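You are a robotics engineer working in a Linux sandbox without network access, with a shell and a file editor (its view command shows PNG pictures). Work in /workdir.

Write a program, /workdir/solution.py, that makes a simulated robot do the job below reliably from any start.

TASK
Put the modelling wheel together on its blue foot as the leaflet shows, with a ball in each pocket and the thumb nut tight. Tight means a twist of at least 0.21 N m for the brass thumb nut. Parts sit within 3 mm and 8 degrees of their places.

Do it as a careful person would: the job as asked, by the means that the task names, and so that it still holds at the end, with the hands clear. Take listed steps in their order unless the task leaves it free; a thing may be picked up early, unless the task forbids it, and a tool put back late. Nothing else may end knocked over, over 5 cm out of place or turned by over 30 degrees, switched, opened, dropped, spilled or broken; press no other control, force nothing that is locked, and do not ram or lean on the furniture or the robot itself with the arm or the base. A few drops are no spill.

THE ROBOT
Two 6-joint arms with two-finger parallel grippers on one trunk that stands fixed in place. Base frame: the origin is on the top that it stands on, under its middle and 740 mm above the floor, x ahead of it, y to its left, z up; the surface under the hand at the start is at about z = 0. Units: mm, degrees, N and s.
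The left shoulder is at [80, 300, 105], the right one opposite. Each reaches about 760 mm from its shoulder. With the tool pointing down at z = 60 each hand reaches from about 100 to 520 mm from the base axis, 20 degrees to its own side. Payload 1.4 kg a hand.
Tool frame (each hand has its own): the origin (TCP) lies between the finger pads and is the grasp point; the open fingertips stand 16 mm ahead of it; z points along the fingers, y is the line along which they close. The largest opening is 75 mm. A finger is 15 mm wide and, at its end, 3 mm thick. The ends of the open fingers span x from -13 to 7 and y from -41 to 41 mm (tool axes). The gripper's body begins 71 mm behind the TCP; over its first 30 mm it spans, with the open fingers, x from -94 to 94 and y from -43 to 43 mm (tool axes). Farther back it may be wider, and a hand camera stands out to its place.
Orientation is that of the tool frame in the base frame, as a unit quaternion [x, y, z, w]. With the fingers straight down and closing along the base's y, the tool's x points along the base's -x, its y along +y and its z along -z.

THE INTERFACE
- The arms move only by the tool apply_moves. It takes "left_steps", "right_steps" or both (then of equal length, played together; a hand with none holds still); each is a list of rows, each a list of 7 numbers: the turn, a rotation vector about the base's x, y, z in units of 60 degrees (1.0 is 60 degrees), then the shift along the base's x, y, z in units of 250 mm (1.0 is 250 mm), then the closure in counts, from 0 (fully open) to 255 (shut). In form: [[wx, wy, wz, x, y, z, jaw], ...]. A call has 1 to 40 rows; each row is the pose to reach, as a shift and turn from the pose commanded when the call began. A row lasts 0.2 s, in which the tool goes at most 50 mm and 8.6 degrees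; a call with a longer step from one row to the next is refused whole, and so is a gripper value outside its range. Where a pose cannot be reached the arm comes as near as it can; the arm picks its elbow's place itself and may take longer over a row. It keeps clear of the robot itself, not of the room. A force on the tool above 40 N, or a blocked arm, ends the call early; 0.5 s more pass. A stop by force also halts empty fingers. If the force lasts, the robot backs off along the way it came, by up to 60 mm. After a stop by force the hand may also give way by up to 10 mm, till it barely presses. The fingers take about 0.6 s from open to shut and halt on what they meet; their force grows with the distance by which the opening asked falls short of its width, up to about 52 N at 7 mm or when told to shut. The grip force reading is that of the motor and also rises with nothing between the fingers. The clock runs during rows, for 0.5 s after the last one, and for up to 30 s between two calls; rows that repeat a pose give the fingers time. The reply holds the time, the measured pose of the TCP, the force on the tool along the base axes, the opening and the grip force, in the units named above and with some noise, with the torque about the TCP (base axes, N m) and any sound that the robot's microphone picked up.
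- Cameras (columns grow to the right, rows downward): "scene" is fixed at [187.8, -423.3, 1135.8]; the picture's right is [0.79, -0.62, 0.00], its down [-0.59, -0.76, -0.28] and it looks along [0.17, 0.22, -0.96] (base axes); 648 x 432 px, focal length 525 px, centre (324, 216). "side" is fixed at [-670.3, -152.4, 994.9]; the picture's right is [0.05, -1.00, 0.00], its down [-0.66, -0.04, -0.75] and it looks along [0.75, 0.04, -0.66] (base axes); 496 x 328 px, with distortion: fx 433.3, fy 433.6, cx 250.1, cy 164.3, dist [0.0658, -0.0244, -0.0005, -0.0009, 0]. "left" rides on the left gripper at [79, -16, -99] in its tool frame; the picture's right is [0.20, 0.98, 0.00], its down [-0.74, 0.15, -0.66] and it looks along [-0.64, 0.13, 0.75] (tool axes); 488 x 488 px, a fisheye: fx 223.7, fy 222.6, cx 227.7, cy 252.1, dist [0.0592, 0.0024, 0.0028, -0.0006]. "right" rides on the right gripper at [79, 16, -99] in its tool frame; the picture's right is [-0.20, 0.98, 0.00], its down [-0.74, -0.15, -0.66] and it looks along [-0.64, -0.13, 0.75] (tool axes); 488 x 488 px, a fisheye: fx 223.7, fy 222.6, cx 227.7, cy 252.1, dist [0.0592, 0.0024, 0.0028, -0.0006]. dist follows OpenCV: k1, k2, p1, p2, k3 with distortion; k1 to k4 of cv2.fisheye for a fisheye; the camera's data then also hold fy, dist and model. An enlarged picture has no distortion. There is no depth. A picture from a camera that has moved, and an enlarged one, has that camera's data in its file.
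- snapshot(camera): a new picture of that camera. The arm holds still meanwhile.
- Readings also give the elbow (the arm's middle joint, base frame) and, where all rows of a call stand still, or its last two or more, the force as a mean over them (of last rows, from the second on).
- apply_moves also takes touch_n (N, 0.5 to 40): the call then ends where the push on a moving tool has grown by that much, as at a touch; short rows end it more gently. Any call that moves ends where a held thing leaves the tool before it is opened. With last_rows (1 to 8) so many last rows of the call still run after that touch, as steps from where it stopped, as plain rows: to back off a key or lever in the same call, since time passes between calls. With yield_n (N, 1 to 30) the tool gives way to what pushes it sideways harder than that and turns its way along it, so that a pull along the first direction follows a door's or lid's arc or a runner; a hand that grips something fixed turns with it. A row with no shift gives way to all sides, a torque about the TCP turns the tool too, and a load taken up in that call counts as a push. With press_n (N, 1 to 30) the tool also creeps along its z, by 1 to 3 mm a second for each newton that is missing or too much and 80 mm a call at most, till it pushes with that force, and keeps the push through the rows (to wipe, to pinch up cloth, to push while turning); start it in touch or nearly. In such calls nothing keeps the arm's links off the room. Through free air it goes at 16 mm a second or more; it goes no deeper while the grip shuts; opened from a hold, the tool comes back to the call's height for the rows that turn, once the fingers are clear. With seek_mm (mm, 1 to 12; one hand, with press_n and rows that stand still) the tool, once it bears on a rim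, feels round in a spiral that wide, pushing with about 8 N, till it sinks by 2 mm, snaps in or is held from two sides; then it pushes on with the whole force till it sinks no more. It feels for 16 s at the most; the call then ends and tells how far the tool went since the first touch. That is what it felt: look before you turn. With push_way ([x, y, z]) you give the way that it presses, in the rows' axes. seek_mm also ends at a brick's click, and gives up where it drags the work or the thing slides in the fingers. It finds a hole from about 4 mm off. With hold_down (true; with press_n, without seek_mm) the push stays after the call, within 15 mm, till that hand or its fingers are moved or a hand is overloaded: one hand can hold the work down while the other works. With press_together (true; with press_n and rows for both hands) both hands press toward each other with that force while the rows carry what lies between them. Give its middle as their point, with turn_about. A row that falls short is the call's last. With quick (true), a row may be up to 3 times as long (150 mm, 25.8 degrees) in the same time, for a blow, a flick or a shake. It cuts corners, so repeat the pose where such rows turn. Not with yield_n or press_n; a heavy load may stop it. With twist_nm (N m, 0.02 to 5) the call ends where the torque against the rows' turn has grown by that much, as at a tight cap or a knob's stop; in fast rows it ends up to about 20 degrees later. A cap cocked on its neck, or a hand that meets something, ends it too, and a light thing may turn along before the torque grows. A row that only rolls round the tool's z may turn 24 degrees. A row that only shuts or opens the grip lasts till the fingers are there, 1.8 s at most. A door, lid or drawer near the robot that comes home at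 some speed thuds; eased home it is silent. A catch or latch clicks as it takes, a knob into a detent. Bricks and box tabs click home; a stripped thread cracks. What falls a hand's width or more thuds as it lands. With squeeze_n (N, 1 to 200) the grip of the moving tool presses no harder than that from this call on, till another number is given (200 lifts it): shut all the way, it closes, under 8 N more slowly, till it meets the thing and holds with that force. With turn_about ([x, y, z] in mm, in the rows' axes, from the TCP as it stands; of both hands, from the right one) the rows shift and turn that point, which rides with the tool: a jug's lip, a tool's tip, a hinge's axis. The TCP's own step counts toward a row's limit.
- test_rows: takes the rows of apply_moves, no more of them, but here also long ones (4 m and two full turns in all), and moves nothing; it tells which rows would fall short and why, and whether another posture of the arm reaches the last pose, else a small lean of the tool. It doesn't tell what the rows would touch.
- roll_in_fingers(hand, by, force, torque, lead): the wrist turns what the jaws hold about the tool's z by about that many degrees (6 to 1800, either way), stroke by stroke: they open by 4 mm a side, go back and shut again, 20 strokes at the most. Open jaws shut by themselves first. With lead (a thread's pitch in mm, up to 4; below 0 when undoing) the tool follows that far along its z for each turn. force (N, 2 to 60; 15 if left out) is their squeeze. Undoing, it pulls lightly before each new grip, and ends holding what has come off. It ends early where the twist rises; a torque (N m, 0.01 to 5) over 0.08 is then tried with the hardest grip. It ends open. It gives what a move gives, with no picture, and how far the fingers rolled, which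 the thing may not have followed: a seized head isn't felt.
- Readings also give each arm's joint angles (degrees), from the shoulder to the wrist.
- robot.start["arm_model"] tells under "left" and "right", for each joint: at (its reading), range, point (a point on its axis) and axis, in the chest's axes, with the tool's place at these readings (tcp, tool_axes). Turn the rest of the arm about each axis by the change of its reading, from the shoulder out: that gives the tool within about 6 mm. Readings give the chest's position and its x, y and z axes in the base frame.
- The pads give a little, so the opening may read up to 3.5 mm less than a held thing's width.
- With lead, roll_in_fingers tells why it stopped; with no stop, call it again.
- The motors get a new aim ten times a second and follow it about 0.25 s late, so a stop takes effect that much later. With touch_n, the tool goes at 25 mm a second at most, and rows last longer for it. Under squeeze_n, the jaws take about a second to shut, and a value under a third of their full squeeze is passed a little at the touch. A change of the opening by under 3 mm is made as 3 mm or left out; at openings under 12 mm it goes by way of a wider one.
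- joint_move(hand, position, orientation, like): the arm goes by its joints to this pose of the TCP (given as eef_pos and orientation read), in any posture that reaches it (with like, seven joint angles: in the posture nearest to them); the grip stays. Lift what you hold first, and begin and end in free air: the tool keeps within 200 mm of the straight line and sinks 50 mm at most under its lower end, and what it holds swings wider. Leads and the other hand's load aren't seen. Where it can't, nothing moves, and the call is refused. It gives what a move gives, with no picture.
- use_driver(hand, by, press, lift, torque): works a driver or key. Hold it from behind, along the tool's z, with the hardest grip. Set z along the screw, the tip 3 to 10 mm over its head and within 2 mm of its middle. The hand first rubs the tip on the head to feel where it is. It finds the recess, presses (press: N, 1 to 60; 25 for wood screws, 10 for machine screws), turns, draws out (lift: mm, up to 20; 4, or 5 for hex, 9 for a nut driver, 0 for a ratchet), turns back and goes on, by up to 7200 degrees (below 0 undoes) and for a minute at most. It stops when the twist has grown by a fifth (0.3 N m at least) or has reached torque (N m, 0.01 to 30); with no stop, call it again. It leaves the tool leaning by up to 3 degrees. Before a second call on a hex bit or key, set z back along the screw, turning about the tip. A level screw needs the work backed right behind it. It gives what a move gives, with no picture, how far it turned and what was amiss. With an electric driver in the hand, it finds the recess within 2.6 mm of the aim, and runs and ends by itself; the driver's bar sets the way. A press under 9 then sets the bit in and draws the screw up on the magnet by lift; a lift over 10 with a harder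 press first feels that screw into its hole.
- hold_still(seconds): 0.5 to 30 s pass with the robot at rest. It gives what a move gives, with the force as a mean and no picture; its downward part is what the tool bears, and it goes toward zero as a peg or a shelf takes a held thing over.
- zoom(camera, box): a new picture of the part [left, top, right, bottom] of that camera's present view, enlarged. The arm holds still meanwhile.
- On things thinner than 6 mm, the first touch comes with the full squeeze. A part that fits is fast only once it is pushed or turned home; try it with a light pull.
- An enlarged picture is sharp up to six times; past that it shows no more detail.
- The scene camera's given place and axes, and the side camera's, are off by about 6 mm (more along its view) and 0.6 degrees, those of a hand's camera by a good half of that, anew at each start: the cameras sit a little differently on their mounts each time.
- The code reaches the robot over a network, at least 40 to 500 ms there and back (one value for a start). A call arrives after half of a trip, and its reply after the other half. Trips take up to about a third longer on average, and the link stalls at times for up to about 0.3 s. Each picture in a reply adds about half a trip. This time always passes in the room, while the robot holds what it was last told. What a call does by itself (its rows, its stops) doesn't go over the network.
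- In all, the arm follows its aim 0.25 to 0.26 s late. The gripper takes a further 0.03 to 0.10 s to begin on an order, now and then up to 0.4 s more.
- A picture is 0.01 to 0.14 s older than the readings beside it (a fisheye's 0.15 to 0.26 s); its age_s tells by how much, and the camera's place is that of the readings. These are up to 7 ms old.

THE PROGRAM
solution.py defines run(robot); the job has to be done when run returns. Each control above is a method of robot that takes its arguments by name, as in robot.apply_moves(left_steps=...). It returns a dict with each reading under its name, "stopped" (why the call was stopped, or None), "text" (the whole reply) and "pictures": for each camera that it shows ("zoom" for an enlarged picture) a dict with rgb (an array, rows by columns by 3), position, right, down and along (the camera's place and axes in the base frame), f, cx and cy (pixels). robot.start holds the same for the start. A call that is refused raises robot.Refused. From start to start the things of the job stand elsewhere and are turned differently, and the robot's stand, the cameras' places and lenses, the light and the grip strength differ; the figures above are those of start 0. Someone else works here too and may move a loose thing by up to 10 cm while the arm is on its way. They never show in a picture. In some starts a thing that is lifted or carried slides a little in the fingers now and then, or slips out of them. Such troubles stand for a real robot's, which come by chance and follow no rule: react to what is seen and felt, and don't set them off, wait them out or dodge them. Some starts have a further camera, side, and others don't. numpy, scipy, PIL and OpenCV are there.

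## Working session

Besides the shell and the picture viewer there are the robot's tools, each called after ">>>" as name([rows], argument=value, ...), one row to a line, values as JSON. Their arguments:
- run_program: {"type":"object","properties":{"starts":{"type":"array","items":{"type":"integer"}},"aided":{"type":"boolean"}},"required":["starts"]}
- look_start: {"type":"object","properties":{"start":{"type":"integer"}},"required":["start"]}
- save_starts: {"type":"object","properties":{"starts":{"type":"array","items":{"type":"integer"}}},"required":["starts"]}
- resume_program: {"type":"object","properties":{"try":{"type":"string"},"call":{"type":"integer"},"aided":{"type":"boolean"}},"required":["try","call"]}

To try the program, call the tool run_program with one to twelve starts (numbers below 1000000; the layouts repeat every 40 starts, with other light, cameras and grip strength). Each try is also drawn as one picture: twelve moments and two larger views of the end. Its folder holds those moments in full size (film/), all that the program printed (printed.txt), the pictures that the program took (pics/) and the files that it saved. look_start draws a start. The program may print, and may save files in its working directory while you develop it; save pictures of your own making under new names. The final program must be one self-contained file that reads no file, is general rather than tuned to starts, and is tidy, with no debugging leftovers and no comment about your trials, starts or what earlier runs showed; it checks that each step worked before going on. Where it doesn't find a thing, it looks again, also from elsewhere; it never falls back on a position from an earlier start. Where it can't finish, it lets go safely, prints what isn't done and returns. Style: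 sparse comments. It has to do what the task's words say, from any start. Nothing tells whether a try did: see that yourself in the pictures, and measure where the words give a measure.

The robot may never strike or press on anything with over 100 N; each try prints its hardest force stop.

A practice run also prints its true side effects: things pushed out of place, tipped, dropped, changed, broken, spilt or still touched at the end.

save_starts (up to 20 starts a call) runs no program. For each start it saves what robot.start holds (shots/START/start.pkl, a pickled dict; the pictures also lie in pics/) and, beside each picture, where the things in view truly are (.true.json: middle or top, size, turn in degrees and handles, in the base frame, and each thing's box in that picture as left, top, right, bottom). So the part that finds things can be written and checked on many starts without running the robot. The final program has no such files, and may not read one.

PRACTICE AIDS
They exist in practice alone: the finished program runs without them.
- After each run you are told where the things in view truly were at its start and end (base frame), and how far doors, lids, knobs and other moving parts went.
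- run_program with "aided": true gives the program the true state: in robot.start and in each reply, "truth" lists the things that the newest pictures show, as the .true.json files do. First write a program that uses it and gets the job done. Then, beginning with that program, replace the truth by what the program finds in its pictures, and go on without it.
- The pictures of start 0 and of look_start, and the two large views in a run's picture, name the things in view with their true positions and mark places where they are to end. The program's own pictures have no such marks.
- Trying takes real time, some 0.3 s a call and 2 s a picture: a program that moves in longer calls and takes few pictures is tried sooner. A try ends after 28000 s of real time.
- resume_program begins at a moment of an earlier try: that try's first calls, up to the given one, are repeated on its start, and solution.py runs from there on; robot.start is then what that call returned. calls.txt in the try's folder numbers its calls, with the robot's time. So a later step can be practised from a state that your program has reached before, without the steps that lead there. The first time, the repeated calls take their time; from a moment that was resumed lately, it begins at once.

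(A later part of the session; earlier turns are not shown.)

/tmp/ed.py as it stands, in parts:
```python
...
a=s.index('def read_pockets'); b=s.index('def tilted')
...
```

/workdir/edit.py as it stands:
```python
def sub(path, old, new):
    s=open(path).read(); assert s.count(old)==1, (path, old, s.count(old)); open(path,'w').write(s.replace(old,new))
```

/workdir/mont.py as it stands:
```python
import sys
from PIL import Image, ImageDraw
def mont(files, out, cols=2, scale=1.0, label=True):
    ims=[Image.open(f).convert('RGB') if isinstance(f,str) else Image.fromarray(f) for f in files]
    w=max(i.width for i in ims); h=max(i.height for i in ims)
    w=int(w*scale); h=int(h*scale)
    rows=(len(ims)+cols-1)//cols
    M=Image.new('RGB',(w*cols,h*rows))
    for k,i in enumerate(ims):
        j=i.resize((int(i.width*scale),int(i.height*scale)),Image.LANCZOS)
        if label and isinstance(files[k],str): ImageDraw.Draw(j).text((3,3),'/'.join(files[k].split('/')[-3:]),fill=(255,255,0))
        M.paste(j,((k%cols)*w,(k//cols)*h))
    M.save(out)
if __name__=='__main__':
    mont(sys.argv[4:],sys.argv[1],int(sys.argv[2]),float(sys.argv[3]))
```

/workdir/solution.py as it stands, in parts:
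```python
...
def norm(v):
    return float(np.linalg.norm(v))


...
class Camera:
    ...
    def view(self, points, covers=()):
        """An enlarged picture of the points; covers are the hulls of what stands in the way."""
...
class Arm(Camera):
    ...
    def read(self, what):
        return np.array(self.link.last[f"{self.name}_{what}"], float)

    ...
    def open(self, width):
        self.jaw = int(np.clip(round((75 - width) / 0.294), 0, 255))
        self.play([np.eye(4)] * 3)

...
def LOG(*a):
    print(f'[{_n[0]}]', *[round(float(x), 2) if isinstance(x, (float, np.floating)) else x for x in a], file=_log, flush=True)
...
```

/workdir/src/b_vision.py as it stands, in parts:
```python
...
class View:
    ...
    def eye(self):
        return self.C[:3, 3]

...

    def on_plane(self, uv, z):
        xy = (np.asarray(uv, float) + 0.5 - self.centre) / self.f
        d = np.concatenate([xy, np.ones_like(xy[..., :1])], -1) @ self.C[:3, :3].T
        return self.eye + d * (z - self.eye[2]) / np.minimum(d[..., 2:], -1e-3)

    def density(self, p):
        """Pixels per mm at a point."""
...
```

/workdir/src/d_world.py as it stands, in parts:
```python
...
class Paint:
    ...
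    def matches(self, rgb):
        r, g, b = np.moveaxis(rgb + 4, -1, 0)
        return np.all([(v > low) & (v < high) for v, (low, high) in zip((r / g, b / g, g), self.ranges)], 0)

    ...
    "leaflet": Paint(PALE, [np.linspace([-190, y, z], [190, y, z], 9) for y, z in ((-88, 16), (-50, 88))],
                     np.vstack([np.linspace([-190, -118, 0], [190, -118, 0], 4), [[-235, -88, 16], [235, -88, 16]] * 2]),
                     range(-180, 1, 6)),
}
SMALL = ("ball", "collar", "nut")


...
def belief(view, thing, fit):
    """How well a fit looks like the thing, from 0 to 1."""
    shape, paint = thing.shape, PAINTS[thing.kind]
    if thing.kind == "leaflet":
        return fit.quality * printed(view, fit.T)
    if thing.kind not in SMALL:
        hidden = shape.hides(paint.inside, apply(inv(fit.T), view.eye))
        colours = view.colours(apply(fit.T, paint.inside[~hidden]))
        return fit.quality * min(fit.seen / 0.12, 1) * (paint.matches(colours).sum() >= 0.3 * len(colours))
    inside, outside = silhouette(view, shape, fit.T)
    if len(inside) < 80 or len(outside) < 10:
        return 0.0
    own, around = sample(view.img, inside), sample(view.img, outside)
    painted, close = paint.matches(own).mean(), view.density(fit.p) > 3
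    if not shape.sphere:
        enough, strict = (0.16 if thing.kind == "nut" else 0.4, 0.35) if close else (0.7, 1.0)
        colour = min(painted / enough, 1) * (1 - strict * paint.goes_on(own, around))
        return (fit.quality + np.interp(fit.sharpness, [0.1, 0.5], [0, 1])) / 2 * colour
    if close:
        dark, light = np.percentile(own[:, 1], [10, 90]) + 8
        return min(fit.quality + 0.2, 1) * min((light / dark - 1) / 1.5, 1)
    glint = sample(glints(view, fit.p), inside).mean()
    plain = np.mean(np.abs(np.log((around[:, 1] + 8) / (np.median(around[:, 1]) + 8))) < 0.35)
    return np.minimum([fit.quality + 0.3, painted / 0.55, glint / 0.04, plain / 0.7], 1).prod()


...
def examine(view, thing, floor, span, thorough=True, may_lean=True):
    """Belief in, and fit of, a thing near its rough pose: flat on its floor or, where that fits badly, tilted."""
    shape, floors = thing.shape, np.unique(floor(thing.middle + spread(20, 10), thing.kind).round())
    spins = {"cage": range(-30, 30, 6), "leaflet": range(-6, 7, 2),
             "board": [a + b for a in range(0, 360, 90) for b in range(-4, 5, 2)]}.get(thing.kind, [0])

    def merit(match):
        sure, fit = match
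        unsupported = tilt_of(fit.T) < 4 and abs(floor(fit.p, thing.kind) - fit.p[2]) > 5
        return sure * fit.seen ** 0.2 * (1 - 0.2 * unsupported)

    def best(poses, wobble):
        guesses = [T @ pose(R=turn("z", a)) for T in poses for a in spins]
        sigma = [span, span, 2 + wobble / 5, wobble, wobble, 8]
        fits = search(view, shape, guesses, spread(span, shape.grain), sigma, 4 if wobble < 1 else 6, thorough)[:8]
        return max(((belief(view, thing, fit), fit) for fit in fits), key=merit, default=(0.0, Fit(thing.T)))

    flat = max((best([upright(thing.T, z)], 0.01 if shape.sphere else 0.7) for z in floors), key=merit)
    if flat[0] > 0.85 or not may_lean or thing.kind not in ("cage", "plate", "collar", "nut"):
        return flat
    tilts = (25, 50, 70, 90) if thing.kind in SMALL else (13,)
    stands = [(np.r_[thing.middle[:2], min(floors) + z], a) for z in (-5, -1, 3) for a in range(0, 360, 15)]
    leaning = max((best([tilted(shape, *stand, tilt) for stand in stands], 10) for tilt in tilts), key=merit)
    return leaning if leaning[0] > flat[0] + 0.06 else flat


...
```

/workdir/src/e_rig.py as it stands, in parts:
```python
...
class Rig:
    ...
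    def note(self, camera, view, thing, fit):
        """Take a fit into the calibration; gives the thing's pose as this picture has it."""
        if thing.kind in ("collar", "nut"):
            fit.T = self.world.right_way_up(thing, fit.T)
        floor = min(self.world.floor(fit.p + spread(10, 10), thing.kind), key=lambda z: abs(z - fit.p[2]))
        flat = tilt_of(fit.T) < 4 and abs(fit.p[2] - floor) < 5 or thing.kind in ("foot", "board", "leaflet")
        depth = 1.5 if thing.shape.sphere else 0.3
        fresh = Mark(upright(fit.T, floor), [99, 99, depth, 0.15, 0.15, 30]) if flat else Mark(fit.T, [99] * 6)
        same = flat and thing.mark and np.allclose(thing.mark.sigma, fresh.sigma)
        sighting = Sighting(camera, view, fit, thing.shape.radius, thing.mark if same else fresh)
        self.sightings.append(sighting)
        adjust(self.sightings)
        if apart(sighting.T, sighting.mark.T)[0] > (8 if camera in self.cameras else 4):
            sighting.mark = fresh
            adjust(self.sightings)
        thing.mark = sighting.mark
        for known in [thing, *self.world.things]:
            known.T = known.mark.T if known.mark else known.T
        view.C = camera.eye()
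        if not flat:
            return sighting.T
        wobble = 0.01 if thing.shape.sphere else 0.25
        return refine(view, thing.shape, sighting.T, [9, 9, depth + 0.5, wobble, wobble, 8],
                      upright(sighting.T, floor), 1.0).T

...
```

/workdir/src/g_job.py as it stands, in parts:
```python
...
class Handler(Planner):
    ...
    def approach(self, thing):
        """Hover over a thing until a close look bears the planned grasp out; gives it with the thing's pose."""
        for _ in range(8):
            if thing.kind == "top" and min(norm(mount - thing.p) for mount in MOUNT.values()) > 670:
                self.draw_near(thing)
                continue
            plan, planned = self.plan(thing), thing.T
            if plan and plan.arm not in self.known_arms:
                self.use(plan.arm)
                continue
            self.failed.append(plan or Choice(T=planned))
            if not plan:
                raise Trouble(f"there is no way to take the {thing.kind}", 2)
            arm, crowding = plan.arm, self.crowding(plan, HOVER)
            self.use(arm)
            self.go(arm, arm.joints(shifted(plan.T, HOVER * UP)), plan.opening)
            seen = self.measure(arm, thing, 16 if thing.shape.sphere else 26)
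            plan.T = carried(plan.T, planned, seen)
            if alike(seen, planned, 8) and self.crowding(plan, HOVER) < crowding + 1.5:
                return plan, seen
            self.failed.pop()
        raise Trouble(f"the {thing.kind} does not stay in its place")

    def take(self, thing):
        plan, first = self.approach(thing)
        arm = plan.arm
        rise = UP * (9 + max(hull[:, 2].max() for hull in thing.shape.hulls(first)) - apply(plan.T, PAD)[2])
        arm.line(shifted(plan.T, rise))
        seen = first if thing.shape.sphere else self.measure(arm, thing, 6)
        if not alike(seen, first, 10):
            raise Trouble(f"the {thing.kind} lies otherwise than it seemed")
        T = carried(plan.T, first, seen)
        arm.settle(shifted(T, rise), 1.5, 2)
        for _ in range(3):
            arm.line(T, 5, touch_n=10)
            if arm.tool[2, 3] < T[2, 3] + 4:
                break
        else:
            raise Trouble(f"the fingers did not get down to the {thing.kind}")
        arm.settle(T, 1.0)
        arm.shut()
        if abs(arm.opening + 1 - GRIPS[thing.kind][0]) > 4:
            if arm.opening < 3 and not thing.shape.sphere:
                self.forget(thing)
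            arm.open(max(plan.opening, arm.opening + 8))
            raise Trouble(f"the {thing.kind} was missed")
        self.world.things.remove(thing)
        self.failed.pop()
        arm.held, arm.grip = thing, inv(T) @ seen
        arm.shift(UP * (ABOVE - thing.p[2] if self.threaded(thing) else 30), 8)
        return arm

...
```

```bash
cd /workdir; for r in 80 160 135; do grep -h "plate" runs/030_start$r/log.txt | grep -v "grip\|spindle" | cut -c1-150 | head -12; echo; done; awk -F'[][]' '$2>=378 && $2<=385' runs/030_start123/log.txt | cut -c1-150; python mont.py tmp/m.png 3 0.7 runs/030_start80/v0169* runs/030_start160/v0184* runs/030_start160/v0195* runs/030_start135/v0214* runs/030_start123/v0384* runs/029_start99/v0378*
```

```text
[13] note side plate q 0.92 seen 1.0 shift [0. 0. 0.] tilt 0.08 mark [ 578.6 -219.8   -0. ] local [-0. -0. -0.] 0.01
[166] CHECKPOINT plate
[166] PLAN plate [ 577.  -220.8   -0. ] right 1.37 (8.5, 24) 56 [  8.6  46.2 -27.5 -42.3   3.3   3.8] cpu 1.59
[169] TRUE plate [ 523. -304.   12.] tilt 0
[169] WEAK plate 0.0 0.0 0.0
[169] TROUBLE the plate is not where it was
[178] note scene plate q 0.97 seen 1.0 shift [0. 0. 0.] tilt 0.03 mark [ 526.1 -296.5   -0. ] local [ 0. -0. -0.] 0.0
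[178] PLAN plate [ 526.1 -296.5   -0. ] right 0.51 (8.5, 16) 56 [ -0.2  40.2 -18.3 -37.6  -0.3  -4.2] cpu 1.44
[180] note right plate q 0.92 seen 0.99 shift [-0.4 -1.  -0.1] tilt 0.14 mark [ 525.9 -296.8    0. ] local [-0.1 -0.6 -0.1] 0.03
[182] note right plate q 0.91 seen 0.91 shift [-0.3 -1.3  0.4] tilt 0.41 mark [ 525.8 -297.1    0. ] local [-0.  -0.8  0.3] 0.15

[9] note scene plate q 0.96 seen 1.0 shift [0. 0. 0.] tilt 0.11 mark [ 586.6 -204.2   -0. ] local [-0.   0.  -0.1] 0.02
[179] CHECKPOINT plate
[179] PLAN plate [ 581.6 -209.4   -0. ] right 1.37 (8.5, 24) 56 [  8.9  46.1 -27.6 -42.    3.7   4. ] cpu 1.55
[182] note right plate q 0.93 seen 0.99 shift [ 0.7 -2.5 -0.7] tilt 0.1 mark [ 582.  -210.3   -0. ] local [ 0.3 -1.6 -0.3] 0.01
[184] WEAK plate 0.0 0.91 0.92
[184] TROUBLE the plate is not where it was
[193] note scene plate q 0.95 seen 1.0 shift [0. 0. 0.] tilt 0.05 mark [ 583.2 -211.1   -0. ] local [-0.   0.  -0.1] 0.01
[193] PLAN plate [ 583.2 -211.1   -0. ] right 2.44 (8.5, 24) 56 [  6.2  49.1 -33.4 -34.8 -14.8 -40.4] cpu 1.36
[195] WEAK plate 0.0 0.94 0.99
[195] TROUBLE the plate is not where it was
[204] note scene plate q 0.99 seen 1.0 shift [0. 0. 0.] tilt 0.06 mark [ 584.1 -212.2   -0. ] local [ 0.   0.  -0.1] 0.01
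[204] PLAN plate [ 584.1 -212.2   -0. ] right 3.58 (8.5, 24) 56 [ 10.4  50.4 -35.7 -32.9  15.4  33.9] cpu 1.55

[8] note scene plate q 0.88 seen 1.0 shift [0. 0. 0.] tilt 0.16 mark [ 277.9 -403.1   -0. ] local [-0.2 -0.6 -0. ] 0.02
[211] CHECKPOINT plate
[211] PLAN plate [ 261.5 -403.9    0. ] right 0.08 (8.5, 8) 56 [-28.7  -4.5  41.  -42.5  -0.2  -1.1] cpu 1.43
[214] TRUE plate [ 297. -398.   12.] tilt 0
[214] WEAK plate 0.48 0.48 0.84
[214] TROUBLE the plate is not where it was
[223] note scene plate q 0.99 seen 1.0 shift [0. 0. 0.] tilt 0.26 mark [ 310.9 -398.2   -0. ] local [-0.1 -0.1 -0.1] 0.03
[223] PLAN plate [ 310.9 -398.2   -0. ] right 0.08 (8.5, 8) 56 [-22.    5.2  31.4 -42.5   0.6   5.5] cpu 1.37
[225] note right plate q 0.92 seen 0.94 shift [-1.6 -2.6  0.4] tilt 0.29 mark [ 309.7 -399.1   -0. ] local [-0.5 -1.   0.1] 0.06
[227] note right plate q 0.9 seen 0.91 shift [-1.2 -1.4  0.2] tilt 0.33 mark [ 309.1 -399.4   -0. ] local [-0.6 -0.8  0.2] 0.09

[378] note right top q 0.91 seen 0.94 shift [ 1.1  1.2 -1.2] tilt 0.16 mark [ 718.3 -388.2   -0. ] local [ 0.4  0.9 -0.7] 0.05
[379]    . r 9 [  0.5   0.1 -35.5] 110 {'touch_n': 10} p [ 712.  -389.5   64.8] F [-0.2  0.1  0.2] tz 0.04 w 42.8 g 0.0 t 737.1 
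[380]    . r 3 [0. 0. 0.] 255 {'squeeze_n': 200} p [ 712.1 -390.2   63.1] F [-2.4  0.4  0.1] tz -0.01 w 26.7 g 50.8 t 738.5 
[381]    . r 5 [ 0.1  0.  30. ] 255  p [ 706.8 -389.    78.6] F [ 1.1 -1.  -2.8] tz 0.06 w 26.7 g 51.3 t 740.1 
[382] TRUE top [ 709. -393.   60.] tilt 2
[382] grip top q 0.97 seen 0.85 d [-1.8  0.1  0.6] [ 0.  -1.3 -0. ]
[383]    . r 17 [-288.8   34.2   92. ] 255  p [ 419.6 -356.2  179.1] F [ 0.6  0.6 -1.2] tz 0.0 w 26.7 g 50.6 t 745.0 
[384] WEAK foot 0.0 0.83 0.62
[384] TROUBLE the foot is not where it was
[385]    . r 3 [0. 0. 0.] 255 {'squeeze_n': 200} p [ 419.6 -356.2  179. ] F [ 1.3 -0.5 -2.2] tz -0.03 w 26.7 g 51.1 t 746.4 
```

View /workdir/tmp/m.png

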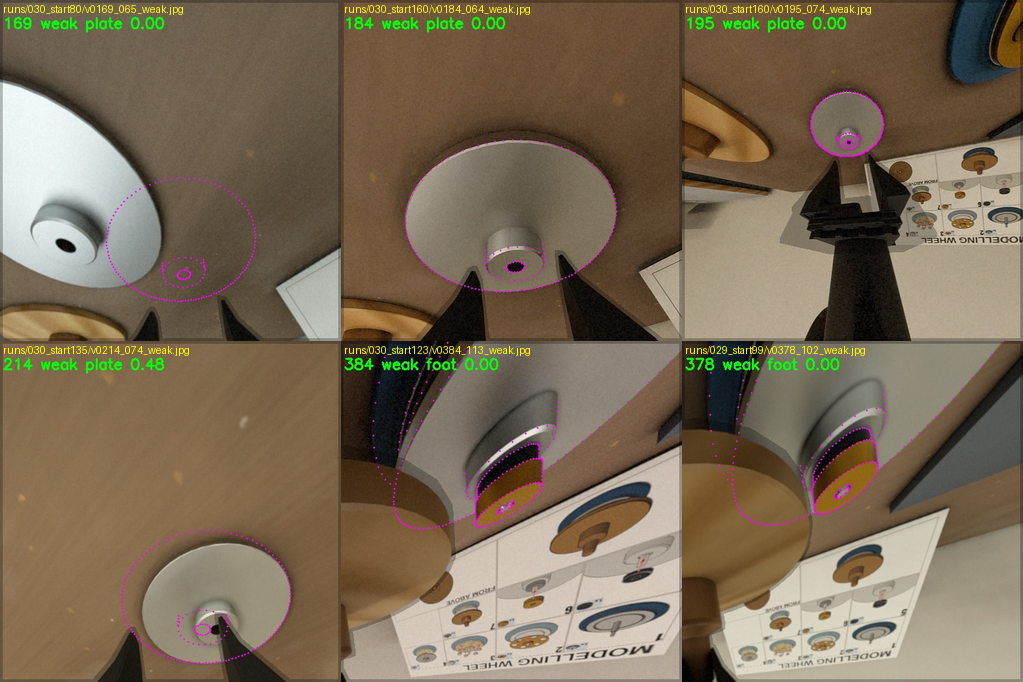

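```bash
cd /workdir && cat > ed1.py <<'E'
from edit import sub
sub('src/d_world.py','''        return fit.quality * min(fit.seen / 0.12, 1) * (paint.matches(colours).sum() >= 0.3 * len(colours))
''','''        obvious = fit.quality > 0.78 and norm(view.eye - fit.p) < 400
        painted = paint.matches(colours).sum() >= 0.3 * len(colours)
        return fit.quality * min(fit.seen / 0.12, 1) * (obvious or painted)
''')
sub('src/g_job.py','''16 if thing.shape.sphere else 26)''','''26 if thing.kind in RINGS else 16)''')
sub('src/d_world.py','''SMALL = ("ball", "collar", "nut")
''','''RINGS = ("collar", "nut")
SMALL = ("ball", *RINGS)
''')
sub('src/e_rig.py','''if thing.kind in ("collar", "nut"):''','''if thing.kind in RINGS:''')
sub('src/d_world.py','''("cage", "plate", "collar", "nut")''','''("cage", "plate", *RINGS)''')
sub('src/g_job.py','''if arm.opening < 3 and not thing.shape.sphere:''','''if arm.opening < 3 and thing.kind in RINGS:''')
E
python ed1.py; cat > final.sh <<'E'
#!/bin/bash
cat src/*.py | grep -v '^\s*LOG' > solution.py
python - <<'P'
import ast,re,collections
s=open('solution.py').read(); t=ast.parse(s)
print(len(s.splitlines()),'lines; long:',[i+1 for i,l in enumerate(s.splitlines()) if len(l)>120])
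words=collections.Counter(re.findall(r'\w+',s))
names={n.name for n in ast.walk(t) if isinstance(n,(ast.FunctionDef,ast.ClassDef))}|{n.id for n in ast.walk(t) if isinstance(n,ast.Name) and isinstance(n.ctx,ast.Store)}|{n.attr for n in ast.walk(t) if isinstance(n,ast.Attribute) and isinstance(n.ctx,ast.Store)}|{n.arg for n in ast.walk(t) if isinstance(n,ast.arg)}
print('unused:',[n for n in names if words[n]<2])
for f in ast.walk(t):
    if isinstance(f,ast.FunctionDef):
        load={n.id for n in ast.walk(f) if isinstance(n,ast.Name) and isinstance(n.ctx,ast.Load)}
        st={n.id for n in ast.walk(f) if isinstance(n,ast.Name) and isinstance(n.ctx,ast.Store)}|{a.arg for a in f.args.args}
        if st-load-{'_','self'}: print(f.name,st-load-{'_','self'})
P
E
chmod +x final.sh; ./final.sh; grep -n "LOG\|truth\|open(\"" solution.py
```

```text
1963 lines; long: [805]
unused: ['__bool__', 'on_plane', '__lt__']
eye {'q'}
motions {'q'}
```

```bash
cd /workdir && cat > ed1.py <<'E'
from edit import sub
sub('src/b_vision.py','''    def on_plane(self, uv, z):
        xy = (np.asarray(uv, float) + 0.5 - self.centre) / self.f
        d = np.concatenate([xy, np.ones_like(xy[..., :1])], -1) @ self.C[:3, :3].T
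        return self.eye + d * (z - self.eye[2]) / np.minimum(d[..., 2:], -1e-3)

''','')
sub('src/d_world.py','''                     np.vstack([np.linspace([-190, -118, 0], [190, -118, 0], 4), [[-235, -88, 16], [235, -88, 16]] * 2]),
                     range(-180, 1, 6)),''','''                     np.vstack([np.linspace([-190, -118, 0], [190, -118, 0], 4),
                                [[-235, -88, 16], [235, -88, 16]] * 2]), range(-180, 1, 6)),''')
E
python ed1.py; ./final.sh; python -c "import solution; print('imports')"; cp solution.py tmp/solution_v1.py
```

```text
1958 lines; long: []
unused: ['__lt__', '__bool__']
eye {'q'}
motions {'q'}
imports
```

>>> run_program(starts=[20,21,22,23,24,25,26,27,28,29], aided=false)

```text
start 20: the program ran to its end; ended at 710 s after 366 calls; force stops 0; side effects: none; picture: runs/031_start20/film.png
truly, at the start (base frame, mm): brass ball cage middle [431.0, 0.0, 24.0], turned -86.0 degrees; steel ball middle [453.0, 98.0, 24.0], turned -26.0 degrees; steel ball middle [221.0, 157.0, 10.0], turned -96.0 degrees; steel ball middle [218.0, 115.0, 10.0], turned -130.0 degrees; steel ball middle [433.0, -123.0, 10.0], turned -114.0 degrees; steel ball middle [193.0, 2.0, 10.0], turned -125.0 degrees; steel ball middle [208.0, -54.0, 10.0], turned -136.0 degrees; aluminium turning plate middle [305.0, -348.0, 12.0], turned -90.0 degrees; steel collar middle [279.0, 215.0, 5.0], turned 130.0 degrees; round plywood top middle [442.0, -606.0, 48.0], turned 73.0 degrees; brass thumb nut middle [313.0, -61.0, 20.0], turned 167.0 degrees; iron wheel foot middle [280.0, -180.0, 44.0], turned -90.0 degrees; leaflet middle [633.0, -160.0, 133.0], turned -91.0 degrees; bearing board middle [381.0, 34.0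, 13.0], turned -86.0 degrees
truly, at the end (base frame, mm): brass ball cage middle [280.0, -180.0, 32.0], turned -96.0 degrees; steel ball middle [254.0, -215.0, 32.0], turned -13.0 degrees; steel ball middle [237.0, -175.0, 32.0], turned -157.0 degrees; steel ball middle [263.0, -140.0, 32.0], turned -167.0 degrees; steel ball middle [307.0, -144.0, 32.0], turned -133.0 degrees; steel ball middle [297.0, -220.0, 32.0], turned 163.0 degrees; steel ball middle [324.0, -185.0, 32.0], turned -143.0 degrees; aluminium turning plate middle [280.0, -180.0, 54.0], turned -61.0 degrees; steel collar middle [280.0, -180.0, 70.0], turned 70.0 degrees; round plywood top middle [280.0, -180.0, 97.0], turned 147.0 degrees; brass thumb nut middle [280.0, -180.0, 81.0], turned 121.0 degrees; iron wheel foot middle [280.0, -180.0, 44.0], turned -90.0 degrees; lid middle [260.0, 880.0, 106.0], turned -90.0 degrees; clay slip tub middle [260.0, 880.0, 54.0], turned -90.0 degrees
The wheel is assembled and the nut is tight.

start 21: the program ran to its end; ended at 1101 s after 568 calls; force stops 1, the hardest at 42 N; side effects: none; picture: runs/031_start21/film.png
truly, at the start (base frame, mm): brass ball cage middle [358.0, 46.0, 24.0], turned -46.0 degrees; steel ball middle [387.0, -71.0, 10.0], turned -28.0 degrees; steel ball middle [166.0, -97.0, 10.0], turned 135.0 degrees; steel ball middle [411.0, -356.0, 10.0], turned -20.0 degrees; steel ball middle [300.0, -79.0, 24.0], turned -4.0 degrees; steel ball middle [233.0, -148.0, 10.0], turned 54.0 degrees; steel ball middle [192.0, 178.0, 10.0], turned 148.0 degrees; aluminium turning plate middle [520.0, -462.0, 12.0], turned -125.0 degrees; steel collar middle [231.0, 74.0, 19.0], turned -129.0 degrees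; round plywood top middle [741.0, -355.0, 48.0], turned -54.0 degrees; brass thumb nut middle [533.0, -61.0, 6.0], turned -104.0 degrees; iron wheel foot middle [396.0, -212.0, 44.0], turned -45.0 degrees; bearing board middle [298.0, 39.0, 13.0], turned -46.0 degrees; leaflet middle [638.0, 61.0, 133.0], turned -50.0 degrees
truly, at the end (base frame, mm): brass ball cage middle [396.0, -212.0, 32.0], turned -97.0 degrees; steel ball middle [423.0, -177.0, 32.0], turned 54.0 degrees; steel ball middle [369.0, -247.0, 32.0], turned 20.0 degrees; steel ball middle [440.0, -218.0, 32.0], turned 85.0 degrees; steel ball middle [413.0, -253.0, 32.0], turned -30.0 degrees; steel ball middle [379.0, -172.0, 32.0], turned 27.0 degrees; steel ball middle [353.0, -206.0, 32.0], turned 65.0 degrees; aluminium turning plate middle [396.0, -212.0, 54.0], turned -109.0 degrees; steel collar middle [396.0, -212.0, 70.0], turned 5.0 degrees; round plywood top middle [397.0, -212.0, 97.0], turned -30.0 degrees; brass thumb nut middle [396.0, -212.0, 81.0], turned 99.0 degrees; iron wheel foot middle [396.0, -212.0, 44.0], turned -45.0 degrees
The wheel is assembled and the nut is tight.

start 22: the program ran to its end; ended at 816 s after 390 calls; force stops 0; side effects: none; picture: runs/031_start22/film.png
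truly, at the start (base frame, mm): brass ball cage middle [351.0, 252.0, 10.0], turned -86.0 degrees; steel ball middle [411.0, 96.0, 24.0], turned -106.0 degrees; steel ball middle [275.0, -61.0, 10.0], turned -18.0 degrees; steel ball middle [366.0, -54.0, 10.0], turned 12.0 degrees; steel ball middle [450.0, 200.0, 10.0], turned -101.0 degrees; steel ball middle [476.0, -168.0, 10.0], turned -120.0 degrees; steel ball middle [426.0, -250.0, 10.0], turned -10.0 degrees; aluminium turning plate middle [275.0, -431.0, 12.0], turned -110.0 degrees; steel collar middle [456.0, -72.0, 5.0], turned 38.0 degrees; round plywood top middle [550.0, -574.0, 48.0], turned 104.0 degrees; brass thumb nut middle [271.0, 118.0, 20.0], turned 150.0 degrees; iron wheel foot middle [280.0, -180.0, 44.0], turned -90.0 degrees; bearing board middle [367.0, 73.0, 13.0], turned -90.0 degrees; leaflet middle [639.0, -142.0, 133.0], turned -96.0 degrees
truly, at the end (base frame, mm): brass ball cage middle [280.0, -180.0, 32.0], turned -112.0 degrees; steel ball middle [239.0, -163.0, 32.0], turned -89.0 degrees; steel ball middle [316.0, -153.0, 32.0], turned -55.0 degrees; steel ball middle [321.0, -196.0, 32.0], turned -59.0 degrees; steel ball middle [245.0, -207.0, 32.0], turned 76.0 degrees; steel ball middle [286.0, -223.0, 32.0], turned -131.0 degrees; steel ball middle [275.0, -136.0, 32.0], turned 29.0 degrees; aluminium turning plate middle [280.0, -180.0, 54.0], turned -65.0 degrees; steel collar middle [280.0, -180.0, 70.0], turned -19.0 degrees; round plywood top middle [280.0, -180.0, 97.0], turned 164.0 degrees; brass thumb nut middle [280.0, -180.0, 81.0], turned 88.0 degrees; iron wheel foot middle [280.0, -180.0, 44.0], turned -90.0 degrees; lid middle [260.0, 880.0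, 106.0], turned -90.0 degrees; clay slip tub middle [260.0, 880.0, 54.0], turned -90.0 degrees
The wheel is assembled and the nut is tight.

start 23: the program ran to its end; ended at 757 s after 413 calls; force stops 0; side effects: none; picture: runs/031_start23/film.png
truly, at the start (base frame, mm): brass ball cage middle [436.0, 61.0, 24.0], turned 36.0 degrees; steel ball middle [233.0, 142.0, 10.0], turned 145.0 degrees; steel ball middle [348.0, 255.0, 10.0], turned -141.0 degrees; steel ball middle [178.0, -123.0, 10.0], turned 106.0 degrees; steel ball middle [476.0, -119.0, 10.0], turned -109.0 degrees; steel ball middle [276.0, 108.0, 24.0], turned 160.0 degrees; steel ball middle [467.0, -170.0, 10.0], turned -90.0 degrees; aluminium turning plate middle [246.0, -362.0, 12.0], turned 99.0 degrees; steel collar middle [135.0, 131.0, 5.0], turned -139.0 degrees; round plywood top middle [563.0, -568.0, 48.0], turned -69.0 degrees; brass thumb nut middle [187.0, -20.0, 6.0], turned 166.0 degrees; iron wheel foot middle [280.0, -180.0, 44.0], turned -90.0 degrees; bearing board middle [369.0, 65.0, 13.0], turned -91.0 degrees; leaflet middle [658.0, -141.0, 133.0], turned -92.0 degrees
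truly, at the end (base frame, mm): brass ball cage middle [280.0, -180.0, 32.0], turned -8.0 degrees; steel ball middle [246.0, -153.0, 32.0], turned 153.0 degrees; steel ball middle [240.0, -196.0, 32.0], turned 145.0 degrees; steel ball middle [321.0, -164.0, 32.0], turned 38.0 degrees; steel ball middle [287.0, -137.0, 32.0], turned -89.0 degrees; steel ball middle [274.0, -223.0, 32.0], turned 105.0 degrees; steel ball middle [315.0, -207.0, 32.0], turned -113.0 degrees; aluminium turning plate middle [280.0, -180.0, 54.0], turned 142.0 degrees; steel collar middle [280.0, -180.0, 70.0], turned 158.0 degrees; round plywood top middle [280.0, -180.0, 97.0], turned -8.0 degrees; brass thumb nut middle [280.0, -180.0, 81.0], turned 112.0 degrees; iron wheel foot middle [280.0, -180.0, 44.0], turned -90.0 degrees
The wheel is assembled and the nut is tight.

start 24: the program ran to its end; ended at 736 s after 360 calls; force stops 0; side effects: none; picture: runs/031_start24/film.png
truly, at the start (base frame, mm): brass ball cage middle [362.0, 93.0, 24.0], turned -177.0 degrees; steel ball middle [304.0, -75.0, 10.0], turned -27.0 degrees; steel ball middle [460.0, 151.0, 24.0], turned -39.0 degrees; steel ball middle [394.0, -87.0, 10.0], turned 29.0 degrees; steel ball middle [368.0, 251.0, 10.0], turned -44.0 degrees; steel ball middle [183.0, 7.0, 10.0], turned -131.0 degrees; steel ball middle [484.0, -166.0, 10.0], turned 150.0 degrees; aluminium turning plate middle [204.0, -429.0, 12.0], turned -56.0 degrees; steel collar middle [254.0, 30.0, 19.0], turned 140.0 degrees; round plywood top middle [473.0, -544.0, 48.0], turned 112.0 degrees; brass thumb nut middle [216.0, 188.0, 6.0], turned -2.0 degrees; iron wheel foot middle [280.0, -180.0,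 44.0], turned -90.0 degrees; bearing board middle [367.0, 73.0, 13.0], turned -90.0 degrees; leaflet middle [635.0, -133.0, 133.0], turned -97.0 degrees
truly, at the end (base frame, mm): brass ball cage middle [280.0, -180.0, 32.0], turned 159.0 degrees; steel ball middle [324.0, -173.0, 32.0], turned -36.0 degrees; steel ball middle [264.0, -221.0, 32.0], turned -91.0 degrees; steel ball middle [297.0, -139.0, 32.0], turned 28.0 degrees; steel ball middle [237.0, -186.0, 32.0], turned -93.0 degrees; steel ball middle [253.0, -145.0, 32.0], turned 172.0 degrees; steel ball middle [308.0, -214.0, 32.0], turned 151.0 degrees; aluminium turning plate middle [280.0, -180.0, 54.0], turned 7.0 degrees; steel collar middle [280.0, -180.0, 70.0], turned 85.0 degrees; round plywood top middle [280.0, -179.0, 97.0], turned 173.0 degrees; brass thumb nut middle [280.0, -180.0, 81.0], turned -46.0 degrees; lid middle [260.0, 880.0, 106.0], turned -90.0 degrees; clay slip tub middle [260.0, 880.0, 54.0], turned -90.0 degrees; iron wheel foot middle [280.0, -180.0, 44.0], turned -90.0 degrees
The wheel is assembled and the nut is tight.

start 25: the program ran to its end; ended at 779 s after 390 calls; force stops 0; side effects: none; picture: runs/031_start25/film.png
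truly, at the start (base frame, mm): brass ball cage middle [304.0, 0.0, 24.0], turned -45.0 degrees; steel ball middle [214.0, 74.0, 24.0], turned 96.0 degrees; steel ball middle [219.0, 143.0, 10.0], turned 18.0 degrees; steel ball middle [482.0, -109.0, 10.0], turned 7.0 degrees; steel ball middle [180.0, 25.0, 24.0], turned -27.0 degrees; steel ball middle [187.0, -166.0, 10.0], turned 104.0 degrees; steel ball middle [93.0, -20.0, 24.0], turned -128.0 degrees; aluminium turning plate middle [557.0, -323.0, 12.0], turned 104.0 degrees; steel collar middle [374.0, 56.0, 5.0], turned 135.0 degrees; round plywood top middle [688.0, -484.0, 48.0], turned -134.0 degrees; brass thumb nut middle [54.0, -142.0, 6.0], turned -38.0 degrees; iron wheel foot middle [361.0, -247.0, 44.0], turned -45.0 degrees; bearing board middle [244.0, -7.0, 13.0], turned -45.0 degrees; leaflet middle [600.0, 27.0, 133.0], turned -48.0 degrees
truly, at the end (base frame, mm): brass ball cage middle [360.0, -247.0, 32.0], turned -79.0 degrees; steel ball middle [332.0, -214.0, 32.0], turned 60.0 degrees; steel ball middle [317.0, -255.0, 32.0], turned -100.0 degrees; steel ball middle [404.0, -240.0, 32.0], turned -12.0 degrees; steel ball middle [389.0, -281.0, 32.0], turned 123.0 degrees; steel ball middle [345.0, -289.0, 32.0], turned 161.0 degrees; aluminium turning plate middle [361.0, -247.0, 54.0], turned 108.0 degrees; steel collar middle [361.0, -247.0, 70.0], turned 83.0 degrees; round plywood top middle [361.0, -247.0, 97.0], turned -103.0 degrees; brass thumb nut middle [361.0, -247.0, 81.0], turned -7.0 degrees; iron wheel foot middle [361.0, -247.0, 44.0], turned -45.0 degrees
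The wheel is assembled and the nut is tight.

start 26: the program ran to its end; ended at 938 s after 477 calls; force stops 0; side effects: none; picture: runs/031_start26/film.png
truly, at the start (base frame, mm): brass ball cage middle [339.0, 35.0, 24.0], turned -45.0 degrees; steel ball middle [119.0, 88.0, 10.0], turned -133.0 degrees; steel ball middle [485.0, 4.0, 10.0], turned 16.0 degrees; steel ball middle [263.0, -195.0, 10.0], turned 66.0 degrees; steel ball middle [186.0, 172.0, 10.0], turned 175.0 degrees; steel ball middle [193.0, -100.0, 10.0], turned 133.0 degrees; steel ball middle [477.0, -76.0, 10.0], turned 90.0 degrees; aluminium turning plate middle [490.0, -430.0, 12.0], turned -176.0 degrees; steel collar middle [249.0, -125.0, 13.0], turned -36.0 degrees; round plywood top middle [795.0, -364.0, 48.0], turned -45.0 degrees; brass thumb nut middle [260.0, 124.0, 20.0], turned -137.0 degrees; iron wheel foot middle [396.0, -212.0, 44.0], turned -45.0 degrees; bearing board middle [279.0, 28.0, 13.0], turned -45.0 degrees; leaflet middle [661.0, 61.0, 133.0], turned -46.0 degrees
truly, at the end (base frame, mm): brass ball cage middle [396.0, -212.0, 32.0], turned -97.0 degrees; steel ball middle [369.0, -247.0, 32.0], turned 118.0 degrees; steel ball middle [380.0, -172.0, 32.0], turned -11.0 degrees; steel ball middle [440.0, -218.0, 32.0], turned 7.0 degrees; steel ball middle [352.0, -206.0, 32.0], turned 88.0 degrees; steel ball middle [413.0, -253.0, 32.0], turned 88.0 degrees; steel ball middle [423.0, -177.0, 32.0], turned 76.0 degrees; aluminium turning plate middle [396.0, -212.0, 54.0], turned -159.0 degrees; steel collar middle [396.0, -212.0, 70.0], turned 84.0 degrees; round plywood top middle [396.0, -212.0, 97.0], turned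 -33.0 degrees; brass thumb nut middle [396.0, -212.0, 81.0], turned 145.0 degrees
The wheel is assembled and the nut is tight.

start 27: the program ran to its end; ended at 673 s after 367 calls; force stops 0; side effects: none; picture: runs/031_start27/film.png
truly, at the start (base frame, mm): brass ball cage middle [365.0, -115.0, 24.0], turned -90.0 degrees; steel ball middle [430.0, -209.0, 10.0], turned 149.0 degrees; steel ball middle [343.0, -200.0, 10.0], turned 83.0 degrees; steel ball middle [151.0, -139.0, 10.0], turned -119.0 degrees; steel ball middle [186.0, -27.0, 10.0], turned -173.0 degrees; steel ball middle [186.0, 30.0, 10.0], turned -145.0 degrees; steel ball middle [260.0, -88.0, 24.0], turned -150.0 degrees; aluminium turning plate middle [153.0, -578.0, 12.0], turned 159.0 degrees; steel collar middle [361.0, 80.0, 5.0], turned -63.0 degrees; round plywood top middle [320.0, -801.0, 48.0], turned -84.0 degrees; brass thumb nut middle [366.0, -14.0, 20.0], turned 6.0 degrees; iron wheel foot middle [230.0, -330.0, 44.0], turned -90.0 degrees; leaflet middle [605.0, -367.0, 133.0], turned -89.0 degrees; bearing board middle [318.0, -78.0, 13.0], turned -90.0 degrees
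truly, at the end (base frame, mm): brass ball cage middle [230.0, -330.0, 32.0], turned -155.0 degrees; steel ball middle [256.0, -295.0, 32.0], turned -157.0 degrees; steel ball middle [274.0, -334.0, 32.0], turned 180.0 degrees; steel ball middle [249.0, -370.0, 32.0], turned 180.0 degrees; steel ball middle [212.0, -290.0, 32.0], turned 32.0 degrees; steel ball middle [187.0, -326.0, 32.0], turned -32.0 degrees; steel ball middle [205.0, -366.0, 32.0], turned 149.0 degrees; aluminium turning plate middle [230.0, -331.0, 54.0], turned -153.0 degrees; steel collar middle [230.0, -330.0, 70.0], turned -153.0 degrees; round plywood top middle [230.0, -331.0, 97.0], turned -55.0 degrees; brass thumb nut middle [230.0, -330.0, 81.0], turned -82.0 degrees; iron wheel foot middle [230.0, -330.0, 44.0], turned -90.0 degrees
The wheel is assembled and the nut is tight.

start 28: the program ran to its end; ended at 763 s after 416 calls; force stops 0; side effects: none; picture: runs/031_start28/film.png
truly, at the start (base frame, mm): brass ball cage middle [429.0, -75.0, 24.0], turned -89.0 degrees; steel ball middle [411.0, 116.0, 10.0], turned -112.0 degrees; steel ball middle [292.0, -117.0, 24.0], turned -143.0 degrees; steel ball middle [339.0, -80.0, 24.0], turned 115.0 degrees; steel ball middle [223.0, -151.0, 10.0], turned 115.0 degrees; steel ball middle [412.0, -213.0, 10.0], turned 32.0 degrees; steel ball middle [453.0, 10.0, 24.0], turned -115.0 degrees; aluminium turning plate middle [185.0, -469.0, 12.0], turned -145.0 degrees; steel collar middle [156.0, -105.0, 5.0], turned -64.0 degrees; round plywood top middle [530.0, -558.0, 48.0], turned 167.0 degrees; brass thumb nut middle [204.0, 94.0, 6.0], turned -8.0 degrees; iron wheel foot middle [280.0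, -280.0, 44.0], turned -90.0 degrees; leaflet middle [629.0, -216.0, 133.0], turned -94.0 degrees; bearing board middle [381.0, -38.0, 13.0], turned -89.0 degrees
truly, at the end (base frame, mm): brass ball cage middle [280.0, -280.0, 32.0], turned -111.0 degrees; steel ball middle [240.0, -265.0, 32.0], turned 159.0 degrees; steel ball middle [287.0, -324.0, 32.0], turned -161.0 degrees; steel ball middle [274.0, -237.0, 32.0], turned 83.0 degrees; steel ball middle [321.0, -296.0, 32.0], turned 51.0 degrees; steel ball middle [315.0, -253.0, 32.0], turned 51.0 degrees; steel ball middle [246.0, -308.0, 32.0], turned 158.0 degrees; aluminium turning plate middle [280.0, -280.0, 54.0], turned -100.0 degrees; steel collar middle [280.0, -280.0, 70.0], turned -138.0 degrees; round plywood top middle [280.0, -279.0, 97.0], turned -163.0 degrees; brass thumb nut middle [280.0, -280.0, 81.0], turned -97.0 degrees; clay slip tub middle [260.0, 780.0, 54.0], turned -90.0 degrees; iron wheel foot middle [280.0, -280.0, 44.0], turned -90.0 degrees
The wheel is assembled and the nut is tight.

start 29: the program ran to its end; ended at 677 s after 369 calls; force stops 0; side effects: none; picture: runs/031_start29/film.png
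truly, at the start (base frame, mm): brass ball cage middle [434.0, -68.0, 15.0], turned -2.0 degrees; steel ball middle [436.0, 108.0, 24.0], turned -167.0 degrees; steel ball middle [390.0, 89.0, 24.0], turned 73.0 degrees; steel ball middle [459.0, 151.0, 24.0], turned -171.0 degrees; steel ball middle [198.0, -59.0, 10.0], turned 95.0 degrees; steel ball middle [137.0, 81.0, 10.0], turned -92.0 degrees; steel ball middle [498.0, -193.0, 10.0], turned 168.0 degrees; aluminium turning plate middle [216.0, -466.0, 12.0], turned 97.0 degrees; steel collar middle [242.0, 281.0, 5.0], turned 89.0 degrees; round plywood top middle [414.0, -604.0, 48.0], turned -85.0 degrees; brass thumb nut middle [146.0, -136.0, 6.0], turned 87.0 degrees; iron wheel foot middle [280.0, -180.0, 44.0], turned -90.0 degrees; leaflet middle [635.0, -240.0, 133.0], turned -88.0 degrees; bearing board middle [368.0, 74.0, 13.0], turned -90.0 degrees
truly, at the end (base frame, mm): brass ball cage middle [280.0, -180.0, 32.0], turned 8.0 degrees; steel ball middle [240.0, -163.0, 32.0], turned 178.0 degrees; steel ball middle [275.0, -137.0, 32.0], turned 95.0 degrees; steel ball middle [246.0, -207.0, 32.0], turned 143.0 degrees; steel ball middle [315.0, -153.0, 32.0], turned 53.0 degrees; steel ball middle [286.0, -224.0, 32.0], turned -162.0 degrees; steel ball middle [322.0, -197.0, 32.0], turned 165.0 degrees; aluminium turning plate middle [280.0, -180.0, 54.0], turned 157.0 degrees; steel collar middle [280.0, -180.0, 70.0], turned 25.0 degrees; round plywood top middle [281.0, -180.0, 97.0], turned -12.0 degrees; brass thumb nut middle [280.0, -180.0, 81.0], turned 44.0 degrees; iron wheel foot middle [280.0, -180.0, 44.0], turned -90.0 degrees; lid middle [260.0, 880.0, 106.0], turned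 -90.0 degrees; clay slip tub middle [260.0, 880.0, 54.0], turned -90.0 degrees
The wheel is assembled and the nut is tight.
```

```bash
cd /workdir; ls runs/031_start21 runs/031_start21/film; head -c 900 runs/031_start21/calls.txt; echo; grep -i "stop\|thud\|refus" runs/031_start21/calls.txt | cut -c1-220 | head -30
```

```text
runs/031_start21:
calls.txt
film
film.png
pics
printed.txt
solution.py

runs/031_start21/film:
00_0s.png
01_45s.png
02_94s.png
03_120s.png
04_171s.png
05_246s.png
06_352s.png
07_489s.png
08_691s.png
09_818s.png
10_962s.png
11_1101s.png
1 2.5 s apply_moves
2 5.2 s apply_moves
3 5.5 s zoom
4 12.8 s apply_moves
5 16.3 s apply_moves
6 16.7 s zoom
7 17.7 s zoom
8 20.6 s zoom
9 28.9 s zoom
10 32.4 s zoom
11 36.4 s zoom
12 40.9 s zoom
13 45.2 s zoom
14 49.8 s zoom
15 53.3 s zoom
16 56.0 s zoom
17 58.7 s zoom
18 61.1 s zoom
19 62.3 s zoom
20 68.4 s apply_moves
21 69.9 s apply_moves
22 70.2 s zoom
23 70.8 s zoom
24 74.7 s apply_moves
25 75.1 s zoom
26 78.9 s apply_moves
27 79.3 s zoom
28 82.5 s apply_moves
29 83.0 s zoom
30 86.9 s apply_moves
31 87.2 s zoom
32 93.8 s apply_moves
33 95.1 s apply_moves
34 95.4 s zoom
35 97.5 s apply_moves
36 97.9 s zoom
37 99.4 s apply_moves
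38 101.1 s apply_moves
39 102.3 s apply_moves
40 103.6 s apply_moves
41 104.8 s apply_moves
42 106.5 s apply_moves
43 108.3 s apply_moves
44 108.6 s zoom
45 113.2 s apply_moves
46 113.5 s zoom
47 114.1 s zoom
48 116.5 s apply_moves
49 117.9 s apply_moves
50 1
```

View /workdir/runs/031_start21/film.png

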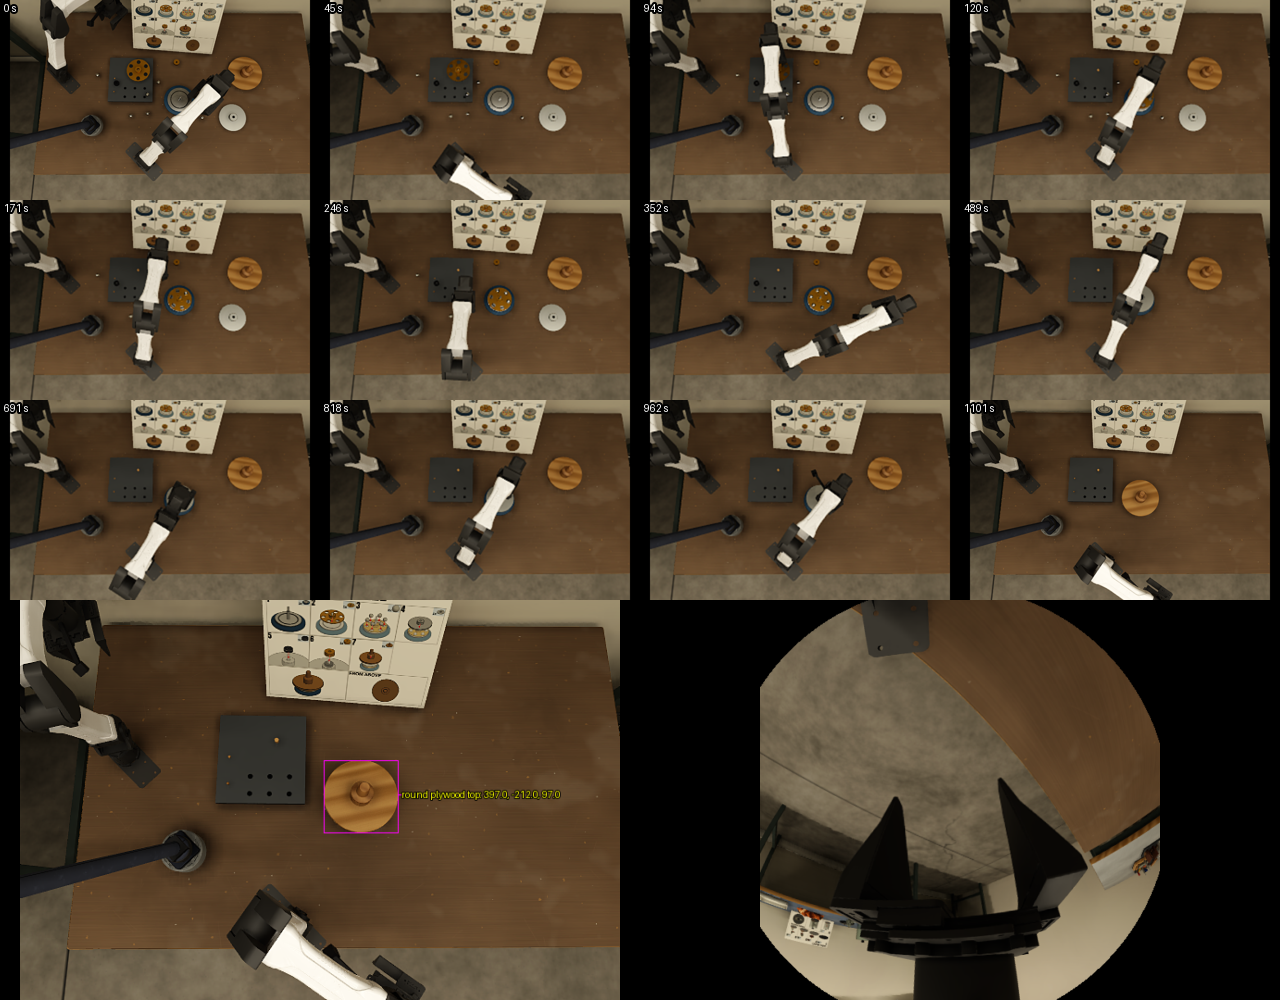

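```bash
cd /workdir && python - <<'E'
import glob,cv2,numpy as np
def zooms(r):
    calls=[l.split() for l in open(f'runs/{r}/calls.txt')]; z=[c for c in calls if c[3]=='zoom']
    pics=sorted(glob.glob(f'runs/{r}/pics/*_zoom.png'),key=lambda f:int(f.split('/')[-1].split('_')[0])); print(len(z),len(pics))
    return list(zip(z,pics))
def tile(c,f,n=150):
    im=cv2.resize((255*(cv2.imread(f)/255.)**.7).astype(np.uint8),(n,n),interpolation=cv2.INTER_AREA); cv2.putText(im,f'{c[0]} {float(c[1]):.0f}s',(2,12),0,.42,(0,255,0),1); return im
ims=[tile(c,f) for c,f in zooms('031_start21') if 440<float(c[1])<1040]
print(len(ims)); ims+=[ims[0]*0]*(-len(ims)%10)
cv2.imwrite('tmp/m.png',np.vstack([np.hstack(ims[i:i+10]) for i in range(0,len(ims),10)]))
ims=[tile(c,f,200) for c,f in zooms('031_start25') if 160<int(c[0])<205]; ims+=[ims[0]*0]*(-len(ims)%6)
cv2.imwrite('tmp/m2.png',np.vstack([np.hstack(ims[i:i+6]) for i in range(0,len(ims),6)]))
E
```

```text
157 157
70
115 115
```

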